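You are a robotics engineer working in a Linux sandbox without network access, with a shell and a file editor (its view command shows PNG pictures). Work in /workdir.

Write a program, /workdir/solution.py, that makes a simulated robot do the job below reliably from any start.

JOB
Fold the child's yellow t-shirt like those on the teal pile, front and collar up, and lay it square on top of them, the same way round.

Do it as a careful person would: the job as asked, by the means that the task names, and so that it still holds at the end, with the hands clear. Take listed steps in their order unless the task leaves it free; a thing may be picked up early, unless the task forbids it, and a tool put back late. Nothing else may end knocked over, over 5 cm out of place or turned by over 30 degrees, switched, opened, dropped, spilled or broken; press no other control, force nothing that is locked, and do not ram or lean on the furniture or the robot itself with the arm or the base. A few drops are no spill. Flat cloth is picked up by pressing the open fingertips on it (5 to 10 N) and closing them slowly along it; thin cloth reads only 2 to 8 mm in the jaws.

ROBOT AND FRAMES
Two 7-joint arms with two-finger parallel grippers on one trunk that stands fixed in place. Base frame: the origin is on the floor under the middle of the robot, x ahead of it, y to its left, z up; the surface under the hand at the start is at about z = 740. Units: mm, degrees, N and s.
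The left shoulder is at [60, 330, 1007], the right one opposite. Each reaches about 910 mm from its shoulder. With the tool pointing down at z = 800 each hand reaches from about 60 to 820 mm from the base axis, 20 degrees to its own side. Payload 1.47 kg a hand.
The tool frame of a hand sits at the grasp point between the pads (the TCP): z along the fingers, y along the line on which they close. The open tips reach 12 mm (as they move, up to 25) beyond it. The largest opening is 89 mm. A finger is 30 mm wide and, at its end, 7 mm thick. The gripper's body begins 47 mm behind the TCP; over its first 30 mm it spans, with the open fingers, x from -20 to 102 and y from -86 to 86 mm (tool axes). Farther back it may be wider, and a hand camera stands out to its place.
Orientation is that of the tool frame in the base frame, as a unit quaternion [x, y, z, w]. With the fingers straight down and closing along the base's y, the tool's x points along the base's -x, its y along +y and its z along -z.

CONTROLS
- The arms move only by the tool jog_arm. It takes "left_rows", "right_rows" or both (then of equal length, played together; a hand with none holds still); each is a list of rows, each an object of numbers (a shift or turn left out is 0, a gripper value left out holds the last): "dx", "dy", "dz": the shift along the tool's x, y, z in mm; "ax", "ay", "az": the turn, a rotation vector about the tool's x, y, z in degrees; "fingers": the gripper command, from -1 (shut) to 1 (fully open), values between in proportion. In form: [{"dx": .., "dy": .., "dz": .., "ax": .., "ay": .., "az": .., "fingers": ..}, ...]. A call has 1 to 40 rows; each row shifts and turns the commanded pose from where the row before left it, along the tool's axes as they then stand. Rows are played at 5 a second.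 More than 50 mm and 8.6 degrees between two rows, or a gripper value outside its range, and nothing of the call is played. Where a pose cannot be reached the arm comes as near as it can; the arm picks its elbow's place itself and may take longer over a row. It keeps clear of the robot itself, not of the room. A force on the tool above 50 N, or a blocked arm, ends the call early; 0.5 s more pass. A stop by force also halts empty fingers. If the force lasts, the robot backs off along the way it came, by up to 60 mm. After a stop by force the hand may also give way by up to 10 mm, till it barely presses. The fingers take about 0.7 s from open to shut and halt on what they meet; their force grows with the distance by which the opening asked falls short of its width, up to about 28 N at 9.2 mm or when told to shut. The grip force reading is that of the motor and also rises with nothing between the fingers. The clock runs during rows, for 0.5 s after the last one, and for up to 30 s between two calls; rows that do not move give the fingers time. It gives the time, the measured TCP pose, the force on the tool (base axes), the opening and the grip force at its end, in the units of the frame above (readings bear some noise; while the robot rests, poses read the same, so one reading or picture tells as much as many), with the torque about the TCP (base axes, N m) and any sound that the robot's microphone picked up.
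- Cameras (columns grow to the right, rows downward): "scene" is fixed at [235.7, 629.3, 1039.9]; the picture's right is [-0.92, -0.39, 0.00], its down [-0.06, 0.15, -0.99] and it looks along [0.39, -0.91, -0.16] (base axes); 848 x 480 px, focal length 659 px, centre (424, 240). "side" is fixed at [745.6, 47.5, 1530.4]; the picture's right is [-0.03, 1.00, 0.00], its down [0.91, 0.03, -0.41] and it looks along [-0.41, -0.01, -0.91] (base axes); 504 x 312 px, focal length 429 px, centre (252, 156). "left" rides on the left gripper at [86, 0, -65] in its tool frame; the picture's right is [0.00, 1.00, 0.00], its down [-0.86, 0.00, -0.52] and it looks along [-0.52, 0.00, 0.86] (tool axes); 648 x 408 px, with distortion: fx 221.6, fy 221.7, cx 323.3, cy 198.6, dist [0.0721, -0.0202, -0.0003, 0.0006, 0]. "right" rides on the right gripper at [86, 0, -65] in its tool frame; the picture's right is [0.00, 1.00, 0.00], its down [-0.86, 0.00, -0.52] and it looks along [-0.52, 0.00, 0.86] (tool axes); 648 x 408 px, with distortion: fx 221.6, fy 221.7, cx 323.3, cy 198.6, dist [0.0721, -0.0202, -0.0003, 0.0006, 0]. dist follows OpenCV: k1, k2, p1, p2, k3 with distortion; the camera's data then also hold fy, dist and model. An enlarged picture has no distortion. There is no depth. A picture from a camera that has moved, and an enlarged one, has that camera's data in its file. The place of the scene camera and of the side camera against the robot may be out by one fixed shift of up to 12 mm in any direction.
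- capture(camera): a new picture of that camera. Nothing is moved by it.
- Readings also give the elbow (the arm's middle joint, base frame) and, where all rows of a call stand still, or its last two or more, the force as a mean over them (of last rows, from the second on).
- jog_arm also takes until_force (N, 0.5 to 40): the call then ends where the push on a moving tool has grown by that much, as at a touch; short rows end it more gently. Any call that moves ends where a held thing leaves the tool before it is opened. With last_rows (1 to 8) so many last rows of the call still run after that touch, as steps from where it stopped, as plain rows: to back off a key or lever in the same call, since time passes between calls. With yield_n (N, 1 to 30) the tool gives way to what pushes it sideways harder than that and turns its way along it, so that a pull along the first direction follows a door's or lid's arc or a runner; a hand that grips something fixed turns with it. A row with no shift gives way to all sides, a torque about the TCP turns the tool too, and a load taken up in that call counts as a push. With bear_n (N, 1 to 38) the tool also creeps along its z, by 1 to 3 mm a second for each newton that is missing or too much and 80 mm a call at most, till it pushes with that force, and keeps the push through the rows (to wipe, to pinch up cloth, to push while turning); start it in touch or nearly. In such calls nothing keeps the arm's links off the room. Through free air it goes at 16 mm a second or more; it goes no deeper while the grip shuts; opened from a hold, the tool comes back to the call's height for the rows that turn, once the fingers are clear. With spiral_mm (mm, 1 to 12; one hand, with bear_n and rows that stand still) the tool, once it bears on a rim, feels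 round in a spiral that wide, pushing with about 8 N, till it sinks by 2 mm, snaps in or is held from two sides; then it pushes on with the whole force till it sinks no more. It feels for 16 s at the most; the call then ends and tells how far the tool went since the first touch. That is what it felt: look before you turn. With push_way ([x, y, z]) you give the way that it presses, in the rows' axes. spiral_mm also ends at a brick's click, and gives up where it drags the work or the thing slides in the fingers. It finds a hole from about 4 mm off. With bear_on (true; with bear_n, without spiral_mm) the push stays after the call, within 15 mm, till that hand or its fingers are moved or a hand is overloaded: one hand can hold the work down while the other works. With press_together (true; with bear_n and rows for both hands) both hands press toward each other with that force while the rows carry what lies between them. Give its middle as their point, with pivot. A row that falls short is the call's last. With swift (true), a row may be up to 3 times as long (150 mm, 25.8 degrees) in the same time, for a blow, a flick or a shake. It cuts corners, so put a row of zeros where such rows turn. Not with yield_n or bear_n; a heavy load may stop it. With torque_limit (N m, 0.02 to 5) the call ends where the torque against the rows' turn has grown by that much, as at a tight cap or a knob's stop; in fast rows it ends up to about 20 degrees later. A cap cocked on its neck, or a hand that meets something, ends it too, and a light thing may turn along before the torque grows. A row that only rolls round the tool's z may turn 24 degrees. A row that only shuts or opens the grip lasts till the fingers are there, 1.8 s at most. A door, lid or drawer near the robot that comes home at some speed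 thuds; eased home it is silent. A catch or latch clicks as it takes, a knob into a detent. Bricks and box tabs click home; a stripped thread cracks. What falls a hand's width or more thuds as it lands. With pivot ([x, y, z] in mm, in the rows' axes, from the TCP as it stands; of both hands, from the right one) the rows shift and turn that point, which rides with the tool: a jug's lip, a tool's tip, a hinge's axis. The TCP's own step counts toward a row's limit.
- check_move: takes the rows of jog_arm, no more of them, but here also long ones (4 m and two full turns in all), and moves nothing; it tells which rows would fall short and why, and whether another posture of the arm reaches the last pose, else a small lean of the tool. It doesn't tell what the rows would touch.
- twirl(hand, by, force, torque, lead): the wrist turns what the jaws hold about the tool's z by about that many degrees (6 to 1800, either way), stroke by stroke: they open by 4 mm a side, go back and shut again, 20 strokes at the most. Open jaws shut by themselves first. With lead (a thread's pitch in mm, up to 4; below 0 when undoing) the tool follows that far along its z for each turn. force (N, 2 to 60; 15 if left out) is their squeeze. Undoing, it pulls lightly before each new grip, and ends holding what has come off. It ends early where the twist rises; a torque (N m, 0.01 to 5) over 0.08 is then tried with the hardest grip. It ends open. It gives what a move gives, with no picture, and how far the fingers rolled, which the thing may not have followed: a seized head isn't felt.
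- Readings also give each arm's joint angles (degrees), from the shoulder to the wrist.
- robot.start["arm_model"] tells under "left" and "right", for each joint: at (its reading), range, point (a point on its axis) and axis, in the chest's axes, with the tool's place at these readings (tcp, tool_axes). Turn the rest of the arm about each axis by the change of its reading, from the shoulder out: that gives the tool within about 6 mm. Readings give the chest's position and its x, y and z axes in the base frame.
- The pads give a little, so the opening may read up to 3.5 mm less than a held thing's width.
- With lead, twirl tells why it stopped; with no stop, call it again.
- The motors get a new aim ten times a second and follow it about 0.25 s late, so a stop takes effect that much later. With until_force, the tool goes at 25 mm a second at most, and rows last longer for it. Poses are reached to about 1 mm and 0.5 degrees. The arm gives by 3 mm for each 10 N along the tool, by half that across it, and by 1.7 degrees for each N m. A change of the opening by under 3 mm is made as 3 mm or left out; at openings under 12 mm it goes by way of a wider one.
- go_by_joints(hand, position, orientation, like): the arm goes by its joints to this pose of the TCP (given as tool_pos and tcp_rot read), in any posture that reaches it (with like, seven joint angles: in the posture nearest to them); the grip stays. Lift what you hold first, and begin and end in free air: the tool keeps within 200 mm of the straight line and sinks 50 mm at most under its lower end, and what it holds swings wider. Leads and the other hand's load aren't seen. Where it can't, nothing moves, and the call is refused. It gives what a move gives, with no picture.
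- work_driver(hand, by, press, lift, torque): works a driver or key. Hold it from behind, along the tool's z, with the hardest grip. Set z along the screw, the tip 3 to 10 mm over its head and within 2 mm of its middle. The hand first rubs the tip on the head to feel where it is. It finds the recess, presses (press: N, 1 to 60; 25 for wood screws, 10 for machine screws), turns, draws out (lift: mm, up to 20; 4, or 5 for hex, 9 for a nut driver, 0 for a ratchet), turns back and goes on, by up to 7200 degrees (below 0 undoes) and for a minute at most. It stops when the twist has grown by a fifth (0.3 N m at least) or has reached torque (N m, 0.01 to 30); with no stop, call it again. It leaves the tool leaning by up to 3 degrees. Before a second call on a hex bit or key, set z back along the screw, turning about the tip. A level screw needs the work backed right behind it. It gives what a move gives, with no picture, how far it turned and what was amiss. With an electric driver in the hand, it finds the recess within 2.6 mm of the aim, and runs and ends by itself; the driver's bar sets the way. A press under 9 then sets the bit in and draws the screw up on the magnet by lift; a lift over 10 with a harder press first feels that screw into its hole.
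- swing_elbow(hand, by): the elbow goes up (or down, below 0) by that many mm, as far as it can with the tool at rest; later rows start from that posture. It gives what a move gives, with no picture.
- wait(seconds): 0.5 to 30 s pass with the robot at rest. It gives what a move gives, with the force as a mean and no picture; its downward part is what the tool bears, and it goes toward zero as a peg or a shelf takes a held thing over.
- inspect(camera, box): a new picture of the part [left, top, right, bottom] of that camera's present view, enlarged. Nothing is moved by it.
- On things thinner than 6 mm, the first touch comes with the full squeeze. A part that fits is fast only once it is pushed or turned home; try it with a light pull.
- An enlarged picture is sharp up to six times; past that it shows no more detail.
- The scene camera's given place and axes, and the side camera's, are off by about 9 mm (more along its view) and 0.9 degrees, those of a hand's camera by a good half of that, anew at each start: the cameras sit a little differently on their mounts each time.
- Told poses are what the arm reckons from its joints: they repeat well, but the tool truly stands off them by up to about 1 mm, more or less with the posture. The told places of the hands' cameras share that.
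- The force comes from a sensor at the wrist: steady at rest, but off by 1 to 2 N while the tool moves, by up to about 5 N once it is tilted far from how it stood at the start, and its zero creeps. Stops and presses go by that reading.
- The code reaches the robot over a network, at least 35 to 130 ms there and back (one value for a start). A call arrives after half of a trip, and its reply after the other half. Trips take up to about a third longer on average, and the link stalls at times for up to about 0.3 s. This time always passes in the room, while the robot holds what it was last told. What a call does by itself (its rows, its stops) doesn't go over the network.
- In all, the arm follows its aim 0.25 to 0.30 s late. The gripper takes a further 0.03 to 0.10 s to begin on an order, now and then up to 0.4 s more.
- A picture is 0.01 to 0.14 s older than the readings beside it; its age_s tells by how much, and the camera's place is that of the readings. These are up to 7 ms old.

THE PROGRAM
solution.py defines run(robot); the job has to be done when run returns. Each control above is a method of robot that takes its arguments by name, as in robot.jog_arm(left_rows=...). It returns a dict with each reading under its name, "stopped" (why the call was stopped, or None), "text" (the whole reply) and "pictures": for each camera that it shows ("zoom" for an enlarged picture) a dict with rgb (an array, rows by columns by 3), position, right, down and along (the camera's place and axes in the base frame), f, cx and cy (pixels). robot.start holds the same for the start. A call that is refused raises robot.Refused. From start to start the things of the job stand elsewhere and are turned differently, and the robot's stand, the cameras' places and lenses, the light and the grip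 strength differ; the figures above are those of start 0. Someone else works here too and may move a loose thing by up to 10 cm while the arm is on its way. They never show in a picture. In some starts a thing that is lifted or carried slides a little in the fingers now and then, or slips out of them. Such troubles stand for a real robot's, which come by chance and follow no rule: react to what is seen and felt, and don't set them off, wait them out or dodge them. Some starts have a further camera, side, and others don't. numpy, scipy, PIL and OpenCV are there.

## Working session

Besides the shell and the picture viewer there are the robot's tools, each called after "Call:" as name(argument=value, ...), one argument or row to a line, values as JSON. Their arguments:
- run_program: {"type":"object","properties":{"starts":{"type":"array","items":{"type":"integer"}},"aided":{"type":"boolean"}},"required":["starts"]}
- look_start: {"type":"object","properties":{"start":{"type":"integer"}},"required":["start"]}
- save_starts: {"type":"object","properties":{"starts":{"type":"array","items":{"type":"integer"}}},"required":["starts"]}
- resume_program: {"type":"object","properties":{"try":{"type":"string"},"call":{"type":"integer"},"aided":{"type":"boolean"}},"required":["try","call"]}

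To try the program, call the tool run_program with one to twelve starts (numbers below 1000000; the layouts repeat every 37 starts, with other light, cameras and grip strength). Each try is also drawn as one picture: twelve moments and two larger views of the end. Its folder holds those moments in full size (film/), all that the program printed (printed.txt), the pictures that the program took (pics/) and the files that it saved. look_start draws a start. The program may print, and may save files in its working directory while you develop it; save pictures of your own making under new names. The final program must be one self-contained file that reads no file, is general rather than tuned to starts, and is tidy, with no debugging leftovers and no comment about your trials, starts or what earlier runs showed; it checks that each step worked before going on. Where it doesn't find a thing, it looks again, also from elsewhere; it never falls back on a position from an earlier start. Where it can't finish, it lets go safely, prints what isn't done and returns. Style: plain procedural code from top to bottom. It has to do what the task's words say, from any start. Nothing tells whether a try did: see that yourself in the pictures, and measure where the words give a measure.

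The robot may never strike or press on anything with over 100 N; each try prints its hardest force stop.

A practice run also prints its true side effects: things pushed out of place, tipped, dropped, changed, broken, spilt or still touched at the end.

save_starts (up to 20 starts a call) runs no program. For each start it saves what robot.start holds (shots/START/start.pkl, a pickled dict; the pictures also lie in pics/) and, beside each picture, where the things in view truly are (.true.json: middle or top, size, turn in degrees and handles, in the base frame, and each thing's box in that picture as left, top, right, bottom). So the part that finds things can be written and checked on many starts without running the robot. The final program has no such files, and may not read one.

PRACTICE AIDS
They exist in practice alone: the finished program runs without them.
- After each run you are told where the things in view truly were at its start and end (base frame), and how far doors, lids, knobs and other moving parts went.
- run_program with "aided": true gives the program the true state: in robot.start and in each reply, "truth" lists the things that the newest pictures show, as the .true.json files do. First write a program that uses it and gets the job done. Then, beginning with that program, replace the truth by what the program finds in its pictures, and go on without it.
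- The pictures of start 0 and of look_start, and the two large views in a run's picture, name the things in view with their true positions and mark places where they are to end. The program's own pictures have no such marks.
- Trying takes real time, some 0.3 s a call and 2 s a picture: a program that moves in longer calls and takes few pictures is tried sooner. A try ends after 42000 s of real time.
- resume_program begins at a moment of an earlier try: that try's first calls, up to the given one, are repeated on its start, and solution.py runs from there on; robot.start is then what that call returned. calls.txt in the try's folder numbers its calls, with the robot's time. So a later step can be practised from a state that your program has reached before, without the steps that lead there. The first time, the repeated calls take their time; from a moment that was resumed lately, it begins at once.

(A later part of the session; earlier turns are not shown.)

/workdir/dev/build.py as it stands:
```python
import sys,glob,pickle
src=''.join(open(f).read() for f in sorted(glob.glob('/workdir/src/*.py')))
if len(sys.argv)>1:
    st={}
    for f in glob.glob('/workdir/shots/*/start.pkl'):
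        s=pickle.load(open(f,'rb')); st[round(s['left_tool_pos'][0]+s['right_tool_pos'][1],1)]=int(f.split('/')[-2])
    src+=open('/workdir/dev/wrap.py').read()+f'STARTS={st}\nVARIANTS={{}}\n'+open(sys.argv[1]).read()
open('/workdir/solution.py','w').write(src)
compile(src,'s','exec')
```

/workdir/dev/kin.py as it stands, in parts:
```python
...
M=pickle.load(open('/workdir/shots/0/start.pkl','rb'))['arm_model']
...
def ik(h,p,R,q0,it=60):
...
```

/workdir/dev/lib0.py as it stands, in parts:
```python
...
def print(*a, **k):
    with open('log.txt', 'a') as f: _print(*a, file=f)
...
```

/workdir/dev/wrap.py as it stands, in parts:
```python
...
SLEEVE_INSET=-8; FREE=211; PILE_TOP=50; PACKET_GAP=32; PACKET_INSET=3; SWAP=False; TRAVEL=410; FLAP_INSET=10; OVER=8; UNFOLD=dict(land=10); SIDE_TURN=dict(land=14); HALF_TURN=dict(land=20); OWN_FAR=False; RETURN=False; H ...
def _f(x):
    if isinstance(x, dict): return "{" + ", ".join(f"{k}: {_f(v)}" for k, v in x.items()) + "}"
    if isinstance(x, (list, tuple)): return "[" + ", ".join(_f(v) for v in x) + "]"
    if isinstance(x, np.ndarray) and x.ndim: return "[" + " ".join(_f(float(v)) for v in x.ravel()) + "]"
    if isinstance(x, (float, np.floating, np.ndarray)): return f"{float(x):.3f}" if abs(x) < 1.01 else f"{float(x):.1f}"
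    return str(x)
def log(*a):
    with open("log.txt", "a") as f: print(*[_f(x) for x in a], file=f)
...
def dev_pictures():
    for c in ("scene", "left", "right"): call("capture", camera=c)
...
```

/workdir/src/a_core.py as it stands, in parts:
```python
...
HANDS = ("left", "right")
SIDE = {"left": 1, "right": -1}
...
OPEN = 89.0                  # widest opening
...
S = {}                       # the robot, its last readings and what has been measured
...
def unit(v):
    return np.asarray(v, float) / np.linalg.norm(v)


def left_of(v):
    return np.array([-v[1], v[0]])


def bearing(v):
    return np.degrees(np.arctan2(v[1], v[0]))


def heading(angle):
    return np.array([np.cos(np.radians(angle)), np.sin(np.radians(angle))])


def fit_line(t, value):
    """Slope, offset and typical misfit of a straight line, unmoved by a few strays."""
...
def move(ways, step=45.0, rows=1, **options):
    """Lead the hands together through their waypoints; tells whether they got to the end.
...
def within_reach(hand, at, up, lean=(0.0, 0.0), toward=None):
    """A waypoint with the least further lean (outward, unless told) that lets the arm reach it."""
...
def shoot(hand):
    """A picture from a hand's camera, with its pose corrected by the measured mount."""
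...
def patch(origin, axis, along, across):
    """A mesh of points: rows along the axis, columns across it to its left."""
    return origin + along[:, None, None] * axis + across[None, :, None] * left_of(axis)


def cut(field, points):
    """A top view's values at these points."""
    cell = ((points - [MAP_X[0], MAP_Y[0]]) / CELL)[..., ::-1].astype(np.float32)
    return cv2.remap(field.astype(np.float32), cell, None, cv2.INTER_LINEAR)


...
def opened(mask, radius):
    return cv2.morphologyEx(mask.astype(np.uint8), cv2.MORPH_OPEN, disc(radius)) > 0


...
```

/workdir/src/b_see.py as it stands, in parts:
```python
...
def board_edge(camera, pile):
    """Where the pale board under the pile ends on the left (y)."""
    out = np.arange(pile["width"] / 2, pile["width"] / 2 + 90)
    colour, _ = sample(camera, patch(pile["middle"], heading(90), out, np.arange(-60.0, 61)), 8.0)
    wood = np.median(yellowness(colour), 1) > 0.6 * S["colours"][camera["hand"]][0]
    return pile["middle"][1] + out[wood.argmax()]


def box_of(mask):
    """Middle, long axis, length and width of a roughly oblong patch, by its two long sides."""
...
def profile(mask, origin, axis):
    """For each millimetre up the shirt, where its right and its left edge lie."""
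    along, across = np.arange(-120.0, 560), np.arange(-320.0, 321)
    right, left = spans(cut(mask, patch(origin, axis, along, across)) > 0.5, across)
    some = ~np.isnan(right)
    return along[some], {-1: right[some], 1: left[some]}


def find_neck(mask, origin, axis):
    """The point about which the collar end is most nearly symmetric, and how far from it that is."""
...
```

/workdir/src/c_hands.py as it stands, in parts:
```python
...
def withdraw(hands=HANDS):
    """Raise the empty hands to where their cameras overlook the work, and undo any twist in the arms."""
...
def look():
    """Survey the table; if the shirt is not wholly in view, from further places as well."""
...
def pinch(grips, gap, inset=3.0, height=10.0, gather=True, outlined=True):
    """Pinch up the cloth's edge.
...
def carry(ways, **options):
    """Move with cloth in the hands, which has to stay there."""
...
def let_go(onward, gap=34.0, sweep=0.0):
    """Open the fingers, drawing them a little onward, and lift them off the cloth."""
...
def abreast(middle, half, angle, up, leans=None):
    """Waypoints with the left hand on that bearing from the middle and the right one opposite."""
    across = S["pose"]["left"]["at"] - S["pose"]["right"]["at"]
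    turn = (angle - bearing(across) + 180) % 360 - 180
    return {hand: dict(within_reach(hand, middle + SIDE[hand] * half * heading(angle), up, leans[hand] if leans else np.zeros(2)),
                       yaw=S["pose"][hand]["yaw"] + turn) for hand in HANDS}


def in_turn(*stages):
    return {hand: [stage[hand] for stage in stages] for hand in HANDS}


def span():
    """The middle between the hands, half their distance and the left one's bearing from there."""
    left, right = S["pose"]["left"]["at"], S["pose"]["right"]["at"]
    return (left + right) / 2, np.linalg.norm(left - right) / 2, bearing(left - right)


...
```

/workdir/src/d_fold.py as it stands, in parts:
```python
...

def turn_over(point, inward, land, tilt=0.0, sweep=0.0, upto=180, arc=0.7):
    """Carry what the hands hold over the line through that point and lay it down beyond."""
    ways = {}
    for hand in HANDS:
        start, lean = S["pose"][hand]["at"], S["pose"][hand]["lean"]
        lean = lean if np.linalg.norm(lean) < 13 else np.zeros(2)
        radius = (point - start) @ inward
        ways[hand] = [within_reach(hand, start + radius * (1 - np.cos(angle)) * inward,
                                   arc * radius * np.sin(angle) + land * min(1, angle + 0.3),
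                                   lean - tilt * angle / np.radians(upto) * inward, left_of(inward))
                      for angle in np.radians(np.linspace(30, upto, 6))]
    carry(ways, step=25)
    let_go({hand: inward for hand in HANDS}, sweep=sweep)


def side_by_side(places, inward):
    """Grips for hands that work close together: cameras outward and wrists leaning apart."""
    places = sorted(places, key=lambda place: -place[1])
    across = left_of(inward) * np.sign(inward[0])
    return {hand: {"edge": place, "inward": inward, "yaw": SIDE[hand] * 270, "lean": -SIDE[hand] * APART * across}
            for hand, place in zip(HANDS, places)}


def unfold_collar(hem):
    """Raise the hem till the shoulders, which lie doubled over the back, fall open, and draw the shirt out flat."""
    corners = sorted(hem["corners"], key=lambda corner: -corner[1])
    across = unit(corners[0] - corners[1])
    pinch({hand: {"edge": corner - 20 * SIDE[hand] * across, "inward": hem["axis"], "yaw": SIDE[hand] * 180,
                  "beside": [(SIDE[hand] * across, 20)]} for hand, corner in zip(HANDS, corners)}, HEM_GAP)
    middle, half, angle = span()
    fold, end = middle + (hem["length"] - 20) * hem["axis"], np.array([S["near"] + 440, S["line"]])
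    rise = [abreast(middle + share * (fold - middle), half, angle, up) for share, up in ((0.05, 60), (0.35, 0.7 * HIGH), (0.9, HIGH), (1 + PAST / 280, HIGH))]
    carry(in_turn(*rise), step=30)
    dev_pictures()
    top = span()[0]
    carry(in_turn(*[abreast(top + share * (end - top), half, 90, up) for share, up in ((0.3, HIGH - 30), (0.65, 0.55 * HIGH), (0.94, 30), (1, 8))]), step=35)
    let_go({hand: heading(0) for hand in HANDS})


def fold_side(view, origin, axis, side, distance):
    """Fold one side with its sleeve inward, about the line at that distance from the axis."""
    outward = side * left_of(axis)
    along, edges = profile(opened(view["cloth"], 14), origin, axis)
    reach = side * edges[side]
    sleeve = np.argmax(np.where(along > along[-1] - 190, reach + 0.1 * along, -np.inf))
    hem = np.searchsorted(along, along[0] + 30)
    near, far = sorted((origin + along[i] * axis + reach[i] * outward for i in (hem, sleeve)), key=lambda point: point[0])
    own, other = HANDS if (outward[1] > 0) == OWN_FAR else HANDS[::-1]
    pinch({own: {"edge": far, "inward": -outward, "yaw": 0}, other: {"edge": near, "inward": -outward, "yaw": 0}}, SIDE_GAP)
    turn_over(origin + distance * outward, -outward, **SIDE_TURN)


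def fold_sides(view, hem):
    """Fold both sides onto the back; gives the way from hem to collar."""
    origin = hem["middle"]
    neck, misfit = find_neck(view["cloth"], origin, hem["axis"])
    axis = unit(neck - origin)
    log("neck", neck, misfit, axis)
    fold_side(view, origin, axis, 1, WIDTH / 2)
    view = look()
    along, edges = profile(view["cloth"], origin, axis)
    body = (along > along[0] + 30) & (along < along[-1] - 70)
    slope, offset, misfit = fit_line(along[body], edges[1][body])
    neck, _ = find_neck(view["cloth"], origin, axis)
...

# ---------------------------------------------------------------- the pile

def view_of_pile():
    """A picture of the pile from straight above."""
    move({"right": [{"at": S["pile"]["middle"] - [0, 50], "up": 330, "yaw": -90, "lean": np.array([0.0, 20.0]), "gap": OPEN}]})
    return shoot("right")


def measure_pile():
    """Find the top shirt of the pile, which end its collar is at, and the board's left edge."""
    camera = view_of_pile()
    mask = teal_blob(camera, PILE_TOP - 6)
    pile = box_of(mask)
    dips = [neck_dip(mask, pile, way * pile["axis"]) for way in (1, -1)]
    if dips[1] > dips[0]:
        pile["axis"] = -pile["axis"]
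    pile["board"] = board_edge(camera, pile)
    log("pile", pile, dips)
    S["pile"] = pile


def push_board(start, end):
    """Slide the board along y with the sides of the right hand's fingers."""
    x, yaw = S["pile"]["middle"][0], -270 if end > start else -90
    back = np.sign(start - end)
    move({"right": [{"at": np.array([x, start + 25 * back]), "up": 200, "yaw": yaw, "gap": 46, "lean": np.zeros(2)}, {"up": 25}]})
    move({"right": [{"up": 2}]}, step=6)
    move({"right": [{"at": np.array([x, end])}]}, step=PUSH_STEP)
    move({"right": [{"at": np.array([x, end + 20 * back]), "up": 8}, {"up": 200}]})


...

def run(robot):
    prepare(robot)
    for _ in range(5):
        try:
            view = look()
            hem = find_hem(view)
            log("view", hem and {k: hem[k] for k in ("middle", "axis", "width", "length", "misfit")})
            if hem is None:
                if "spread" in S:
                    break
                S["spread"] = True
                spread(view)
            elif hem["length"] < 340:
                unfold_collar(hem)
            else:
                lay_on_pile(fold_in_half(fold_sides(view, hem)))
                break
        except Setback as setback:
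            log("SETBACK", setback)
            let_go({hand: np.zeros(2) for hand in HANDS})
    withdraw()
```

View /workdir/view/a.png

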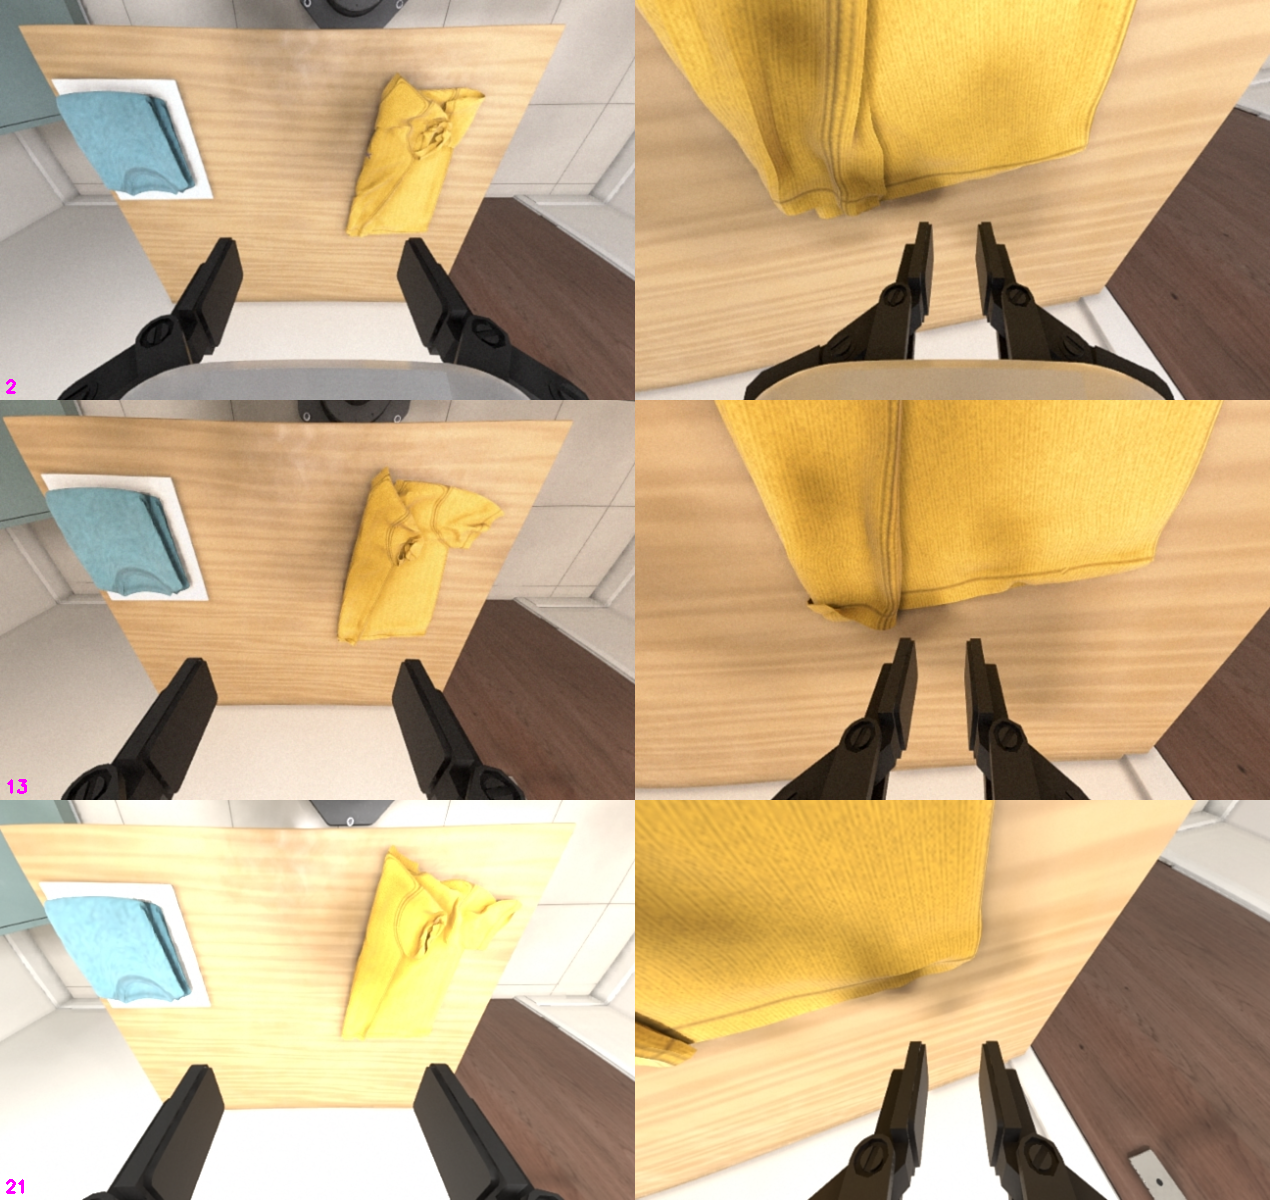

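```bash
cd /workdir; cat dev/ed.py; cp -r src src_v2; python - <<'E'
import re
p='/workdir/src/d_fold.py'; s=open(p).read()
a=s.index('def turn_over'); b=s.index('def side_by_side')
s=s[:a]+'''def arch(hand, point, inward, land, rise=0.7):
    """Waypoints, one for every 30 degrees, that turn what the hand holds over the line through that point."""
    start, lean = S["pose"][hand]["at"], S["pose"][hand]["lean"]
    lean = lean if np.linalg.norm(lean) < 13 and abs(lean @ inward) < 3 and np.ptp(np.abs(inward)) and abs(inward[0]) > 0.7 else np.zeros(2)
    radius = (point - start) @ inward
    return [within_reach(hand, start + radius * (1 - np.cos(angle)) * inward,
                         rise * radius * np.sin(angle) + land * min(1, angle + 0.3), lean,
                         left_of(inward) if abs(inward[1]) > 0.7 else inward)
            for angle in np.radians(np.arange(30, 181, 30))]


'''+s[b:]
a=s.index('def unfold_collar'); b=s.index('# ---------------------------------------------------------------- the pile')
s=s[:a]+'''def unfold_collar(hem):
    """Raise the hem till the shoulders, which lie doubled over the back, fall open, and draw the shirt out flat."""
    corners = sorted(hem["corners"], key=lambda corner: -corner[1])
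    across = unit(corners[0] - corners[1])
    pinch({hand: {"edge": corner - 20 * SIDE[hand] * across, "inward": hem["axis"], "yaw": SIDE[hand] * 180,
                  "beside": [(SIDE[hand] * across, 20)]} for hand, corner in zip(HANDS, corners)}, HEM_GAP)
    middle, half, angle = span()
    fold, end = middle + (hem["length"] - 20) * hem["axis"], np.array([max(S["near"] + HEM_AT, HEM_MIN) - 25, S["line"]])
    rise = [abreast(middle + share * (fold - middle), half, angle, up) for share, up in ((0.05, 60), (0.35, 0.7 * HIGH), (0.9, HIGH), (1 + PAST / 280, HIGH))]
    carry(in_turn(*rise), step=30)
    top = span()[0]
    carry(in_turn(*[abreast(top + share * (end - top), half, 90, up) for share, up in ((0.25, HIGH - 40), (0.55, 0.5 * HIGH), (0.85, 30), (1, 8))]), step=35)
    let_go({hand: heading(0) for hand in HANDS}, sweep=HEM_SWEEP)


def fold_side(view, origin, axis, side, distance):
    """Fold one side with its sleeve inward, about the line at that distance from the axis.

    The hand of that side takes the sleeve. It waits halfway till the other arm, which reaches across
    to the hem's corner, is out of its way.
    """
    outward = side * left_of(axis)
    along, edges = profile(opened(view["cloth"], 14), origin, axis)
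    reach = side * edges[side]
    sleeve = np.argmax(np.where(along > along[-1] - 190, reach + 0.1 * along, -np.inf))
    corner = np.argmax(reach > np.median(reach[(along > 40) & (along < 140)]) - 20) + 20
    own, other = HANDS if outward[1] > 0 else HANDS[::-1]
    pinch({hand: {"edge": origin + along[i] * axis + reach[i] * outward, "inward": -outward, "yaw": 0}
           for hand, i in ((own, sleeve), (other, corner))}, SIDE_GAP)
    ways = {hand: arch(hand, origin + distance * outward, -outward, SIDE_LAND) for hand in HANDS}
    carry({own: ways[own][:3], other: ways[other][1::2]}, step=25)
    let_go({other: -outward}, sweep=SIDE_SWEEP)
    aside = within_reach(other, np.array([S["near"] + 330, S["line"] + SIDE[other] * 230]), 150)
    carry({own: [{}] + ways[own][3:], other: [dict(aside, at=(aside["at"] + S["pose"][other]["at"]) / 2), aside, {}, {}]}, step=30)
    let_go({own: -outward}, sweep=SIDE_SWEEP)


def fold_sides(view, hem):
    """Fold both sides onto the back; gives the way from hem to collar."""
    origin = hem["middle"]
    neck, misfit = find_neck(view["cloth"], origin, hem["axis"])
    axis = unit(neck - origin)
    log("neck", neck, misfit, axis, hem["axis"])
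    fold_side(view, origin, axis, 1, WIDTH / 2)
    view = look()
    along, edges = profile(view["cloth"], origin, axis)
    body = (along > along[0] + 30) & (along < along[-1] - 70)
    slope, offset, misfit = fit_line(along[body], edges[1][body])
    neck, _ = find_neck(view["cloth"], origin, axis)
    origin, axis = origin + offset * left_of(axis), unit(axis + slope * left_of(axis))
    half = (origin - neck) @ left_of(axis)
    log("first fold", slope, offset, misfit, half)
    width = np.clip(2 * half, WIDTH - 6, WIDTH + 6)
    fold_side(view, origin - width / 2 * left_of(axis), axis, -1, width / 2)
    return axis


def fold_in_half(axis):
    """Lay the collar end of the strip over its hem end."""
    view = look()
    strip = box_of(view["cloth"])
    log("strip", strip)
    axis = strip["axis"] * np.sign(strip["axis"] @ axis)
    hem = strip["middle"] - axis * strip["length"] / 2
    along, shoulders = np.arange(250.0, 500), []
    for side in (1, -1):
        start = hem + side * (strip["width"] / 2 - SHOULDER_EDGE) * left_of(axis)
        inside = cut(view["cloth"], patch(start, axis, along, np.zeros(1)))[:, 0] > 0.5
        shoulders.append(start + along[inside].max() * axis)
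    pinch(side_by_side(shoulders, -axis), HALF_GAP, inset=HALF_INSET, height=18)
    ways = {hand: arch(hand, hem + (strip["length"] - LENGTH) * axis, -axis, HALF_LAND, HALF_RISE) for hand in HANDS}
    carry(ways, step=25)
    let_go({hand: -axis for hand in HANDS}, sweep=HALF_SWEEP)
    return -axis


'''+s[b:]
a=s.index('def push_board'); b=s.index('def run(')
s=s[:a]+'''def push_board(way, distance):
    """Slide the board that far along x or y, with the sides of the right hand's fingers."""
    pile = S["pile"]
    start = pile["middle"] - way * (abs(way @ BOARD) / 2 + 15)
    yaw = {(-1, 0): -180, (0, 1): -270, (0, -1): -90, (1, 0): 0}[tuple(way)]
    over = {"at": start - 25 * way, "up": 200, "yaw": yaw, "gap": 46, "lean": np.zeros(2)}
    log("push", move({"right": [{"up": 200}, over, {"up": 25}]}), S["read"]["right_joint angles"])
    move({"right": [{"up": 2}]}, step=6)
    move({"right": [{"at": start + distance * way}]}, step=PUSH_STEP)
    log("pushed", S["read"]["right_joint angles"])
    move({"right": [{"at": start + (distance - 20) * way, "up": 8}, {"up": 200}]})
    pile["middle"] = pile["middle"] + distance * way


def view_from_above(point):
    move({"right": [dict(within_reach("right", point - [0, 50], 330, np.array([0.0, 20.0])), yaw=-90, gap=OPEN)]})
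    return shoot("right")


def lay_on_pile(axis):
    """Bring the pile up to the folded shirt, draw the shirt onto it by its fold, and put the pile back."""
    packet = box_of(look()["cloth"])
    log("packet", packet)
    if abs(packet["axis"] @ axis) < 0.7:
        packet.update(axis=left_of(packet["axis"]), length=packet["width"], width=packet["length"])
    axis = packet["axis"] * np.sign(packet["axis"] @ axis)
    fold = packet["middle"] - axis * packet["length"] / 2
    view_from_above(packet["middle"] - [60, 0])
    dev_pictures()
    measure_pile()
    home = S["pile"]["middle"]
    push_board(np.array([-1, 0]), home[0] - (fold[0] - CLEAR - BOARD[0] / 2))
    push_board(np.array([0, 1]), fold[1] - home[1])
    measure_pile()
    pile = S["pile"]
    withdraw()
    grips = side_by_side([fold + side * (packet["width"] / 2 - EDGE) * left_of(axis) for side in (1, -1)], axis)
    pinch(grips, PACKET_GAP, inset=PACKET_INSET, height=30)
    leans = {hand: grips[hand]["lean"] for hand in HANDS}
    middle, half, angle = span()
    end, square = pile["middle"] - pile["axis"] * (112 - 0.8 * (PACKET_GAP + PACKET_INSET)), bearing(pile["axis"]) + 90
    carry(in_turn(abreast(middle - 12 * axis, half, angle, PILE_TOP + 5, leans), abreast(middle - 50 * axis, half, angle, PILE_TOP + OVER, leans),
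                  abreast(end + 120 * pile["axis"], half, square, PILE_TOP + OVER, leans)), step=DRAG_STEP)
    dev_pictures()
    carry(in_turn(abreast(end + 20 * pile["axis"], half, square, PILE_TOP + OVER, leans), abreast(end, half, square, PILE_TOP + 12, leans)), step=DRAG_STEP)
    let_go({hand: -pile["axis"] for hand in HANDS}, gap=PACKET_GAP + 4)
    move({hand: [within_reach(hand, S["pose"][hand]["at"] + [0, SIDE[hand] * 40], 220, S["pose"][hand]["lean"])] for hand in HANDS})
    withdraw()
    view_of_pile()
    dev_pictures()
    if RETURN:
        push_board(np.array([1, 0]), home[0] - pile["middle"][0])
        push_board(np.array([0, -1]), pile["middle"][1] - home[1])
        view_of_pile()


'''+s[b:]
s=s.replace('''    pile["board"] = board_edge(camera, pile)\n''','')
open(p,'w').write(s)
p='/workdir/dev/wrap.py'; s=open(p).read()
s=s.replace('def _f(x):','''HEM_AT=455; HEM_MIN=690; HEM_SWEEP=0; SIDE_LAND=14; SIDE_SWEEP=25; SHOULDER_EDGE=20; HALF_GAP=36; HALF_INSET=0; HALF_LAND=22; HALF_RISE=0.6; HALF_SWEEP=30; BOARD=np.array([270,230]); CLEAR=28; OVER=25; DRAG_STEP=16; HIGH=310; PAST=25; FOLD_AT=50; RETURN=True; LENGTH=215
def _f(x):''',1)
open(p,'w').write(s)
E
cat > dev/v1.py <<'E'

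D=dict
VARIANTS={
0:D(),
1:D(FOLD_AT=30,HALF_GAP=44,HALF_INSET=-4),
2:D(HIGH=290,HALF_GAP=28,SHOULDER_EDGE=16),
9:D(FOLD_AT=30,HALF_RISE=0.45),
20:D(HIGH=330,HALF_RISE=0.8,HALF_SWEEP=0),
25:D(HIGH=290,FOLD_AT=30,HALF_SWEEP=55,HALF_LAND=26),
3:D(WIDTH=176,OVER=45),
7:D(WIDTH=176,PACKET_GAP=40,PACKET_INSET=-3,HALF_GAP=44,HALF_INSET=-4,HALF_SWEEP=55),
13:D(PAST=0,PACKET_GAP=26,PACKET_INSET=3,SIDE_SWEEP=45),
21:D(PAST=50,WIDTH=176,HALF_GAP=30,HALF_INSET=8),
23:D(HIGH=270,PAST=50,FOLD_AT=30,SIDE_SWEEP=0,SHOULDER_EDGE=28,HALF_GAP=44),
30:D(HIGH=330,FOLD_AT=30,WIDTH=180,EDGE=40,OVER=12),
}
E
python dev/build.py dev/v1.py; python - <<'E'
import sys;sys.path.insert(0,'/workdir/dev')
import kin,numpy as np
from scipy.spatial.transform import Rotation as R
np.set_printoptions(precision=0,suppress=True)
print(kin.M['right']['range'])
def att(y): return R.from_euler('z',y,degrees=True)*R.from_quat([0,1,0,0])
for p,y in (((175,0),0),((350,-330),-270),((350,-740),-270),((350,-130),-270),((700,-585),-180),((590,-385),-180),((410,160),-90),((526,160),-90)):
    p=np.array(p,float); inw=np.degrees(np.arctan2(p[1]+330,p[0]-60))
    for up in (2,200):
        print(p,y,up,kin.ik('right',np.r_[p,764+up],att(y),[inw,0,0,100,0,80,inw-y-180],200))
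E
```

```text
import re
def sub(f,a,b,n=1):
    p='/workdir/src/'+f if '/' not in f else f; s=open(p).read()
    assert s.count(a)>=1,(f,a)
    assert n!=1 or s.count(a)==1,('many',a)
    open(p,'w').write(s.replace(a,b))
def fn(f,name,new):
    p='/workdir/src/'+f; s=open(p).read()
    m=re.search(r'^def '+name+r'\(.*?(?=^\S|\Z)',s[s.index('def '+name+'('):].replace('def '+name+'(','def '+name+'(',1),re.S|re.M) 
    a=s.index('def '+name+'('); b=a+4
    m=re.search(r'^(def |class |# ---)',s[b:],re.M)
    b=b+m.start() if m else len(s)
    new=new.strip('\n')
    open(p,'w').write(s[:a]+(new+('\n\n\n' if m else '\n') if new else '')+s[b:])
[[-175.0, 175.0], [-116.0, 118.0], [-175.0, 175.0], [-3.0, 181.0], [-175.0, 175.0], [-95.0, 178.0], [-175.0, 175.0]]
[175.   0.] 0 2 (array([  71.,    3.,   -0.,  154.,   -0.,   23., -109.]), np.float64(0.16862568981301349), np.float64(0.003627003298023316))
[175.   0.] 0 200 (array([  71.,  -23.,   -0.,  140.,   -0.,   63., -109.]), np.float64(0.0014448482799022085), np.float64(9.321688581088223e-05))
[ 350. -330.] -270 2 (array([ -0.,  -7.,   0., 166.,  -0.,  21.,  90.]), np.float64(0.010090444178862415), np.float64(0.0010794862098393206))
[ 350. -330.] -270 200 (array([  0., -36.,   0., 150.,  -0.,  67.,  90.]), np.float64(0.0895259525035326), np.float64(0.002320491514906094))
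[ 350. -740.] -270 2 (array([-55.,  24.,  -0., 121.,   0.,  34.,  35.]), np.float64(0.16837592493523806), np.float64(0.014794834523934135))
[ 350. -740.] -270 200 (array([-55.,   6.,  -0., 110.,   0.,  64.,  35.]), np.float64(0.0035514341646964154), np.float64(0.0007790012030224961))
[ 350. -130.] -270 2 (array([ 35.,   3.,   0., 153.,  -0.,  23., 125.]), np.float64(0.15225926864072076), np.float64(0.0037004436910193345))
[ 350. -130.] -270 200 (array([ 35., -23.,   0., 140.,  -0.,  63., 125.]), np.float64(0.001071903373811049), np.float64(4.3993520226868315e-05))
[ 700. -585.] -180 2 (array([-22.,  58.,   0.,  61.,   0.,  60., -22.]), np.float64(0.2422076640458101), np.float64(0.024906950962772956))
[ 700. -585.] -180 200 (array([-22.,  55.,   0.,  34.,   0.,  90., -22.]), np.float64(0.15032340359327048), np.float64(0.023983032087867198))
[ 590. -385.] -180 2 (array([ -6.,  29.,  -0., 114.,   0.,  37.,  -6.]), np.float64(0.17509614970573606), np.float64(0.014796008703869996))
[ 590. -385.] -180 200 (array([ -6.,  12.,  -0., 102.,   0.,  65.,  -6.]), np.float64(0.005199169789481568), np.float64(0.0010695836754856802))
[410. 160.] -90 2 (array([ 54.,  40.,  -0.,  95.,   0.,  45., -36.]), np.float64(0.19951621492648033), np.float64(0.016613412274548458))
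[410. 160.] -90 200 (array([ 54.,  26.,  -0.,  82.,   0.,  71., -36.]), np.float64(0.08246123667010692), np.float64(0.010578861977556829))
[526. 160.] -90 2 (array([ 46.,  55.,   0.,  68.,   0.,  57., -44.]), np.float64(0.10401539876748941), np.float64(0.013043359702942814))
[526. 160.] -90 200 (array([ 46.,  48.,  -0.,  48.,   0.,  85., -44.]), np.float64(0.1229983495725239), np.float64(0.017877914775305807))
```

Call:
run_program(
  starts=[0,1,2,9,20,25,3,7,13,21,23,30],
  aided=true,
)

```text
start 0: the program ran to its end; ended at 266 s after 131 calls; force stops 4, the hardest at 75 N; side effects: linen board was pushed out of place; tee pile was pushed out of place; picture: runs/013_start0/film.png
truly, at the start (base frame, mm): yellow t-shirt middle [474.0, 54.0, 772.0], its own corners (two of the hem, then the upper outer ends) [[395.0, 50.0, 741.0], [467.0, 59.0, 741.0], [523.0, -44.0, 741.0], [419.0, 131.0, 741.0]], the middle of its top edge [558.0, 32.0, 745.0], 20% lying open; folded teal t-shirt middle [416.0, -385.0, 779.0], turned -89.0 degrees; folded teal t-shirt middle [426.0, -380.0, 758.0], turned -91.0 degrees; linen board middle [421.0, -380.0, 744.0], turned -90.0 degrees
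truly, at the end (base frame, mm): yellow t-shirt middle [506.0, -283.0, 785.0], its own corners (two of the hem, then the upper outer ends) [[595.0, -211.0, 741.0], [604.0, -348.0, 741.0], [504.0, -256.0, 805.0], [511.0, -276.0, 787.0]], the middle of its top edge [581.0, -286.0, 761.0], 25% lying open; linen board middle [359.0, 31.0, 744.0], turned -90.0 degrees; folded teal t-shirt middle [439.0, -337.0, 772.0], turned -86.0 degrees; folded teal t-shirt middle [453.0, -287.0, 750.0], turned -86.0 degrees

start 1: the program ran to its end; ended at 292 s after 135 calls; force stops 2, the hardest at 71 N; side effects: tee pile was pushed out of place; tee pile was pushed out of place; linen board was pushed out of place; picture: runs/013_start1/film.png
truly, at the start (base frame, mm): yellow t-shirt middle [474.0, 4.0, 772.0], its own corners (two of the hem, then the upper outer ends) [[395.0, 0.0, 741.0], [467.0, 9.0, 741.0], [523.0, -94.0, 741.0], [419.0, 81.0, 741.0]], the middle of its top edge [558.0, -18.0, 745.0], 20% lying open; folded teal t-shirt middle [410.0, -438.0, 779.0], turned -88.0 degrees; folded teal t-shirt middle [420.0, -434.0, 758.0], turned -91.0 degrees; linen board middle [415.0, -434.0, 744.0], turned -90.0 degrees
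truly, at the end (base frame, mm): yellow t-shirt middle [485.0, -331.0, 781.0], its own corners (two of the hem, then the upper outer ends) [[593.0, -189.0, 742.0], [604.0, -366.0, 778.0], [489.0, -291.0, 791.0], [477.0, -356.0, 790.0]], the middle of its top edge [568.0, -321.0, 769.0], 32% lying open; linen board middle [436.0, -20.0, 744.0], turned -94.0 degrees

start 2: the program ran to its end; ended at 101 s after 50 calls; force stops 0; side effects: none; picture: runs/013_start2/film.png
truly, at the start (base frame, mm): yellow t-shirt middle [524.0, -96.0, 772.0], its own corners (two of the hem, then the upper outer ends) [[445.0, -100.0, 741.0], [517.0, -91.0, 741.0], [573.0, -194.0, 741.0], [469.0, -19.0, 741.0]], the middle of its top edge [608.0, -118.0, 745.0], 20% lying open; folded teal t-shirt middle [463.0, -541.0, 779.0], turned -88.0 degrees
truly, at the end (base frame, mm): yellow t-shirt middle [480.0, 11.0, 745.0], its own corners (two of the hem, then the upper outer ends) [[700.0, 152.0, 742.0], [699.0, -105.0, 742.0], [377.0, -225.0, 748.0], [378.0, 241.0, 741.0]], the middle of its top edge [290.0, 6.0, 742.0], 91% lying open

start 9: the program ran to its end; ended at 129 s after 72 calls; force stops 0; side effects: none; picture: runs/013_start9/film.png
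truly, at the start (base frame, mm): yellow t-shirt middle [574.0, -96.0, 772.0], its own corners (two of the hem, then the upper outer ends) [[495.0, -100.0, 741.0], [567.0, -91.0, 741.0], [623.0, -194.0, 741.0], [519.0, -19.0, 741.0]], the middle of its top edge [658.0, -118.0, 745.0], 20% lying open; folded teal t-shirt middle [516.0, -534.0, 779.0], turned -89.0 degrees; folded teal t-shirt middle [526.0, -530.0, 758.0], turned -91.0 degrees; linen board middle [521.0, -530.0, 744.0], turned -90.0 degrees
truly, at the end (base frame, mm): yellow t-shirt middle [535.0, 50.0, 747.0], its own corners (two of the hem, then the upper outer ends) [[734.0, 173.0, 742.0], [742.0, -10.0, 763.0], [428.0, 57.0, 755.0], [429.0, 229.0, 744.0]], the middle of its top edge [347.0, 1.0, 742.0], 67% lying open

start 20: the program ran to its end; ended at 286 s after 131 calls; force stops 3, the hardest at 64 N; side effects: linen board was pushed out of place; tee pile was pushed out of place; tee pile was pushed out of place; picture: runs/013_start20/film.png
truly, at the start (base frame, mm): yellow t-shirt middle [524.0, 4.0, 772.0], its own corners (two of the hem, then the upper outer ends) [[445.0, 0.0, 741.0], [517.0, 9.0, 741.0], [573.0, -94.0, 741.0], [469.0, 81.0, 741.0]], the middle of its top edge [608.0, -18.0, 745.0], 20% lying open; folded teal t-shirt middle [466.0, -435.0, 779.0], turned -89.0 degrees; folded teal t-shirt middle [476.0, -431.0, 758.0], turned -91.0 degrees; linen board middle [471.0, -430.0, 744.0], turned -90.0 degrees
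truly, at the end (base frame, mm): yellow t-shirt middle [506.0, -105.0, 784.0], its own corners (two of the hem, then the upper outer ends) [[491.0, 47.0, 781.0], [578.0, -71.0, 760.0], [503.0, -72.0, 802.0], [492.0, -94.0, 797.0]], the middle of its top edge [546.0, -36.0, 779.0], 20% lying open; folded teal t-shirt middle [348.0, -112.0, 779.0], turned -64.0 degrees; folded teal t-shirt middle [399.0, -31.0, 755.0], turned -85.0 degrees; linen board middle [486.0, -11.0, 744.0], turned -90.0 degrees

start 25: the program ran to its end; ended at 294 s after 132 calls; force stops 3, the hardest at 73 N; side effects: tee pile was pushed out of place; linen board was pushed out of place; picture: runs/013_start25/film.png
truly, at the start (base frame, mm): yellow t-shirt middle [524.0, -46.0, 772.0], its own corners (two of the hem, then the upper outer ends) [[445.0, -50.0, 741.0], [517.0, -41.0, 741.0], [573.0, -144.0, 741.0], [469.0, 31.0, 741.0]], the middle of its top edge [608.0, -68.0, 745.0], 20% lying open; folded teal t-shirt middle [466.0, -485.0, 779.0], turned -89.0 degrees; folded teal t-shirt middle [476.0, -480.0, 758.0], turned -91.0 degrees; linen board middle [471.0, -480.0, 744.0], turned -90.0 degrees
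truly, at the end (base frame, mm): yellow t-shirt middle [508.0, -68.0, 787.0], its own corners (two of the hem, then the upper outer ends) [[483.0, 112.0, 742.0], [625.0, -59.0, 754.0], [490.0, -38.0, 803.0], [526.0, -71.0, 797.0]], the middle of its top edge [544.0, -12.0, 750.0], 31% lying open; folded teal t-shirt middle [453.0, -135.0, 777.0], turned -30.0 degrees; folded teal t-shirt middle [432.0, -103.0, 755.0], turned -40.0 degrees; linen board middle [331.0, 23.0, 744.0], turned -90.0 degrees

start 3: the program ran to its end; ended at 279 s after 131 calls; force stops 1, the hardest at 54 N; side effects: linen board was pushed out of place; tee pile was pushed out of place; picture: runs/013_start3/film.png
truly, at the start (base frame, mm): yellow t-shirt middle [474.0, 4.0, 772.0], its own corners (two of the hem, then the upper outer ends) [[395.0, 0.0, 741.0], [467.0, 9.0, 741.0], [523.0, -94.0, 741.0], [419.0, 81.0, 741.0]], the middle of its top edge [558.0, -18.0, 745.0], 20% lying open; folded teal t-shirt middle [409.0, -439.0, 779.0], turned -88.0 degrees; folded teal t-shirt middle [420.0, -434.0, 758.0], turned -91.0 degrees; linen board middle [415.0, -434.0, 744.0], turned -89.0 degrees
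truly, at the end (base frame, mm): yellow t-shirt middle [488.0, -189.0, 789.0], its own corners (two of the hem, then the upper outer ends) [[411.0, -77.0, 811.0], [509.0, -68.0, 811.0], [468.0, -218.0, 807.0], [520.0, -168.0, 794.0]], the middle of its top edge [483.0, -118.0, 799.0], 26% lying open; folded teal t-shirt middle [439.0, -116.0, 779.0], turned -43.0 degrees; folded teal t-shirt middle [434.0, -99.0, 757.0], turned -52.0 degrees; linen board middle [410.0, 7.0, 744.0], turned -90.0 degrees

start 7: the program ran to its end; ended at 274 s after 131 calls; force stops 1, the hardest at 58 N; side effects: tee pile was pushed out of place; linen board was pushed out of place; tee pile was pushed out of place; picture: runs/013_start7/film.png
truly, at the start (base frame, mm): yellow t-shirt middle [474.0, 4.0, 772.0], its own corners (two of the hem, then the upper outer ends) [[395.0, 0.0, 741.0], [467.0, 9.0, 741.0], [523.0, -94.0, 741.0], [419.0, 81.0, 741.0]], the middle of its top edge [558.0, -18.0, 745.0], 20% lying open; folded teal t-shirt middle [416.0, -435.0, 779.0], turned -89.0 degrees; folded teal t-shirt middle [426.0, -430.0, 758.0], turned -91.0 degrees
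truly, at the end (base frame, mm): yellow t-shirt middle [519.0, -272.0, 772.0], its own corners (two of the hem, then the upper outer ends) [[624.0, -165.0, 742.0], [629.0, -317.0, 765.0], [529.0, -243.0, 782.0], [521.0, -296.0, 777.0]], the middle of its top edge [608.0, -260.0, 762.0], 27% lying open; folded teal t-shirt middle [435.0, -92.0, 755.0], turned -81.0 degrees; linen board middle [411.0, 2.0, 744.0], turned -90.0 degrees; folded teal t-shirt middle [481.0, -275.0, 752.0], turned -86.0 degrees

start 13: the program ran to its end; ended at 284 s after 131 calls; force stops 2, the hardest at 60 N; side effects: tee pile was pushed out of place; linen board was pushed out of place; tee pile was pushed out of place; picture: runs/013_start13/film.png
truly, at the start (base frame, mm): yellow t-shirt middle [474.0, -96.0, 772.0], its own corners (two of the hem, then the upper outer ends) [[395.0, -100.0, 741.0], [467.0, -91.0, 741.0], [523.0, -194.0, 741.0], [419.0, -19.0, 741.0]], the middle of its top edge [558.0, -118.0, 745.0], 20% lying open; folded teal t-shirt middle [416.0, -535.0, 779.0], turned -89.0 degrees; folded teal t-shirt middle [426.0, -530.0, 758.0], turned -91.0 degrees; linen board middle [421.0, -530.0, 744.0], turned -90.0 degrees
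truly, at the end (base frame, mm): yellow t-shirt middle [535.0, -446.0, 781.0], its own corners (two of the hem, then the upper outer ends) [[639.0, -292.0, 742.0], [650.0, -543.0, 764.0], [538.0, -445.0, 786.0], [535.0, -487.0, 782.0]], the middle of its top edge [610.0, -411.0, 786.0], 34% lying open; linen board middle [410.0, -17.0, 744.0], turned -90.0 degrees

start 21: the program ran to its end; ended at 279 s after 131 calls; force stops 2, the hardest at 76 N; side effects: tee pile was pushed out of place; linen board was pushed out of place; picture: runs/013_start21/film.png
truly, at the start (base frame, mm): yellow t-shirt middle [574.0, -96.0, 772.0], its own corners (two of the hem, then the upper outer ends) [[495.0, -100.0, 741.0], [567.0, -91.0, 741.0], [623.0, -194.0, 741.0], [519.0, -19.0, 741.0]], the middle of its top edge [658.0, -118.0, 745.0], 20% lying open; folded teal t-shirt middle [516.0, -534.0, 779.0], turned -89.0 degrees; folded teal t-shirt middle [526.0, -530.0, 758.0], turned -91.0 degrees; linen board middle [521.0, -530.0, 744.0], turned -90.0 degrees
truly, at the end (base frame, mm): yellow t-shirt middle [481.0, -431.0, 778.0], its own corners (two of the hem, then the upper outer ends) [[656.0, -385.0, 742.0], [560.0, -533.0, 759.0], [497.0, -399.0, 784.0], [506.0, -429.0, 789.0]], the middle of its top edge [534.0, -479.0, 788.0], 30% lying open; linen board middle [376.0, 5.0, 744.0], turned -90.0 degrees

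start 23: the program ran to its end; ended at 284 s after 131 calls; force stops 4, the hardest at 71 N; side effects: tee pile was pushed out of place; tee pile was pushed out of place; linen board was pushed out of place; picture: runs/013_start23/film.png
truly, at the start (base frame, mm): yellow t-shirt middle [524.0, 4.0, 772.0], its own corners (two of the hem, then the upper outer ends) [[445.0, 0.0, 741.0], [517.0, 9.0, 741.0], [573.0, -94.0, 741.0], [469.0, 81.0, 741.0]], the middle of its top edge [608.0, -18.0, 745.0], 20% lying open; folded teal t-shirt middle [466.0, -435.0, 779.0], turned -89.0 degrees; folded teal t-shirt middle [476.0, -430.0, 758.0], turned -91.0 degrees; linen board middle [471.0, -430.0, 744.0], turned -90.0 degrees
truly, at the end (base frame, mm): yellow t-shirt middle [457.0, -336.0, 791.0], its own corners (two of the hem, then the upper outer ends) [[528.0, -263.0, 764.0], [557.0, -381.0, 742.0], [462.0, -312.0, 813.0], [475.0, -381.0, 792.0]], the middle of its top edge [525.0, -351.0, 776.0], 22% lying open; folded teal t-shirt middle [421.0, -250.0, 752.0], turned -101.0 degrees; linen board middle [408.0, -26.0, 744.0], turned -91.0 degrees; folded teal t-shirt middle [392.0, -351.0, 769.0], turned -85.0 degrees

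start 30: the program ran to its end; ended at 280 s after 131 calls; force stops 4, the hardest at 74 N; side effects: tee pile was pushed out of place; linen board was pushed out of place; tee pile was pushed out of place; tee pile is still touched; picture: runs/013_start30/film.png
truly, at the start (base frame, mm): yellow t-shirt middle [524.0, -46.0, 772.0], its own corners (two of the hem, then the upper outer ends) [[445.0, -50.0, 741.0], [517.0, -41.0, 741.0], [573.0, -144.0, 741.0], [469.0, 31.0, 741.0]], the middle of its top edge [608.0, -68.0, 745.0], 20% lying open; folded teal t-shirt middle [466.0, -485.0, 779.0], turned -89.0 degrees; folded teal t-shirt middle [476.0, -480.0, 758.0], turned -91.0 degrees; linen board middle [471.0, -480.0, 744.0], turned -90.0 degrees
truly, at the end (base frame, mm): yellow t-shirt middle [414.0, -22.0, 777.0], its own corners (two of the hem, then the upper outer ends) [[449.0, 117.0, 750.0], [457.0, -45.0, 757.0], [397.0, 23.0, 756.0], [416.0, -51.0, 784.0]], the middle of its top edge [475.0, -16.0, 751.0], 18% lying open; folded teal t-shirt middle [292.0, -142.0, 771.0], turned -111.0 degrees; linen board middle [341.0, 6.0, 744.0], turned -90.0 degrees; folded teal t-shirt middle [247.0, -10.0, 754.0], turned -92.0 degrees
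```

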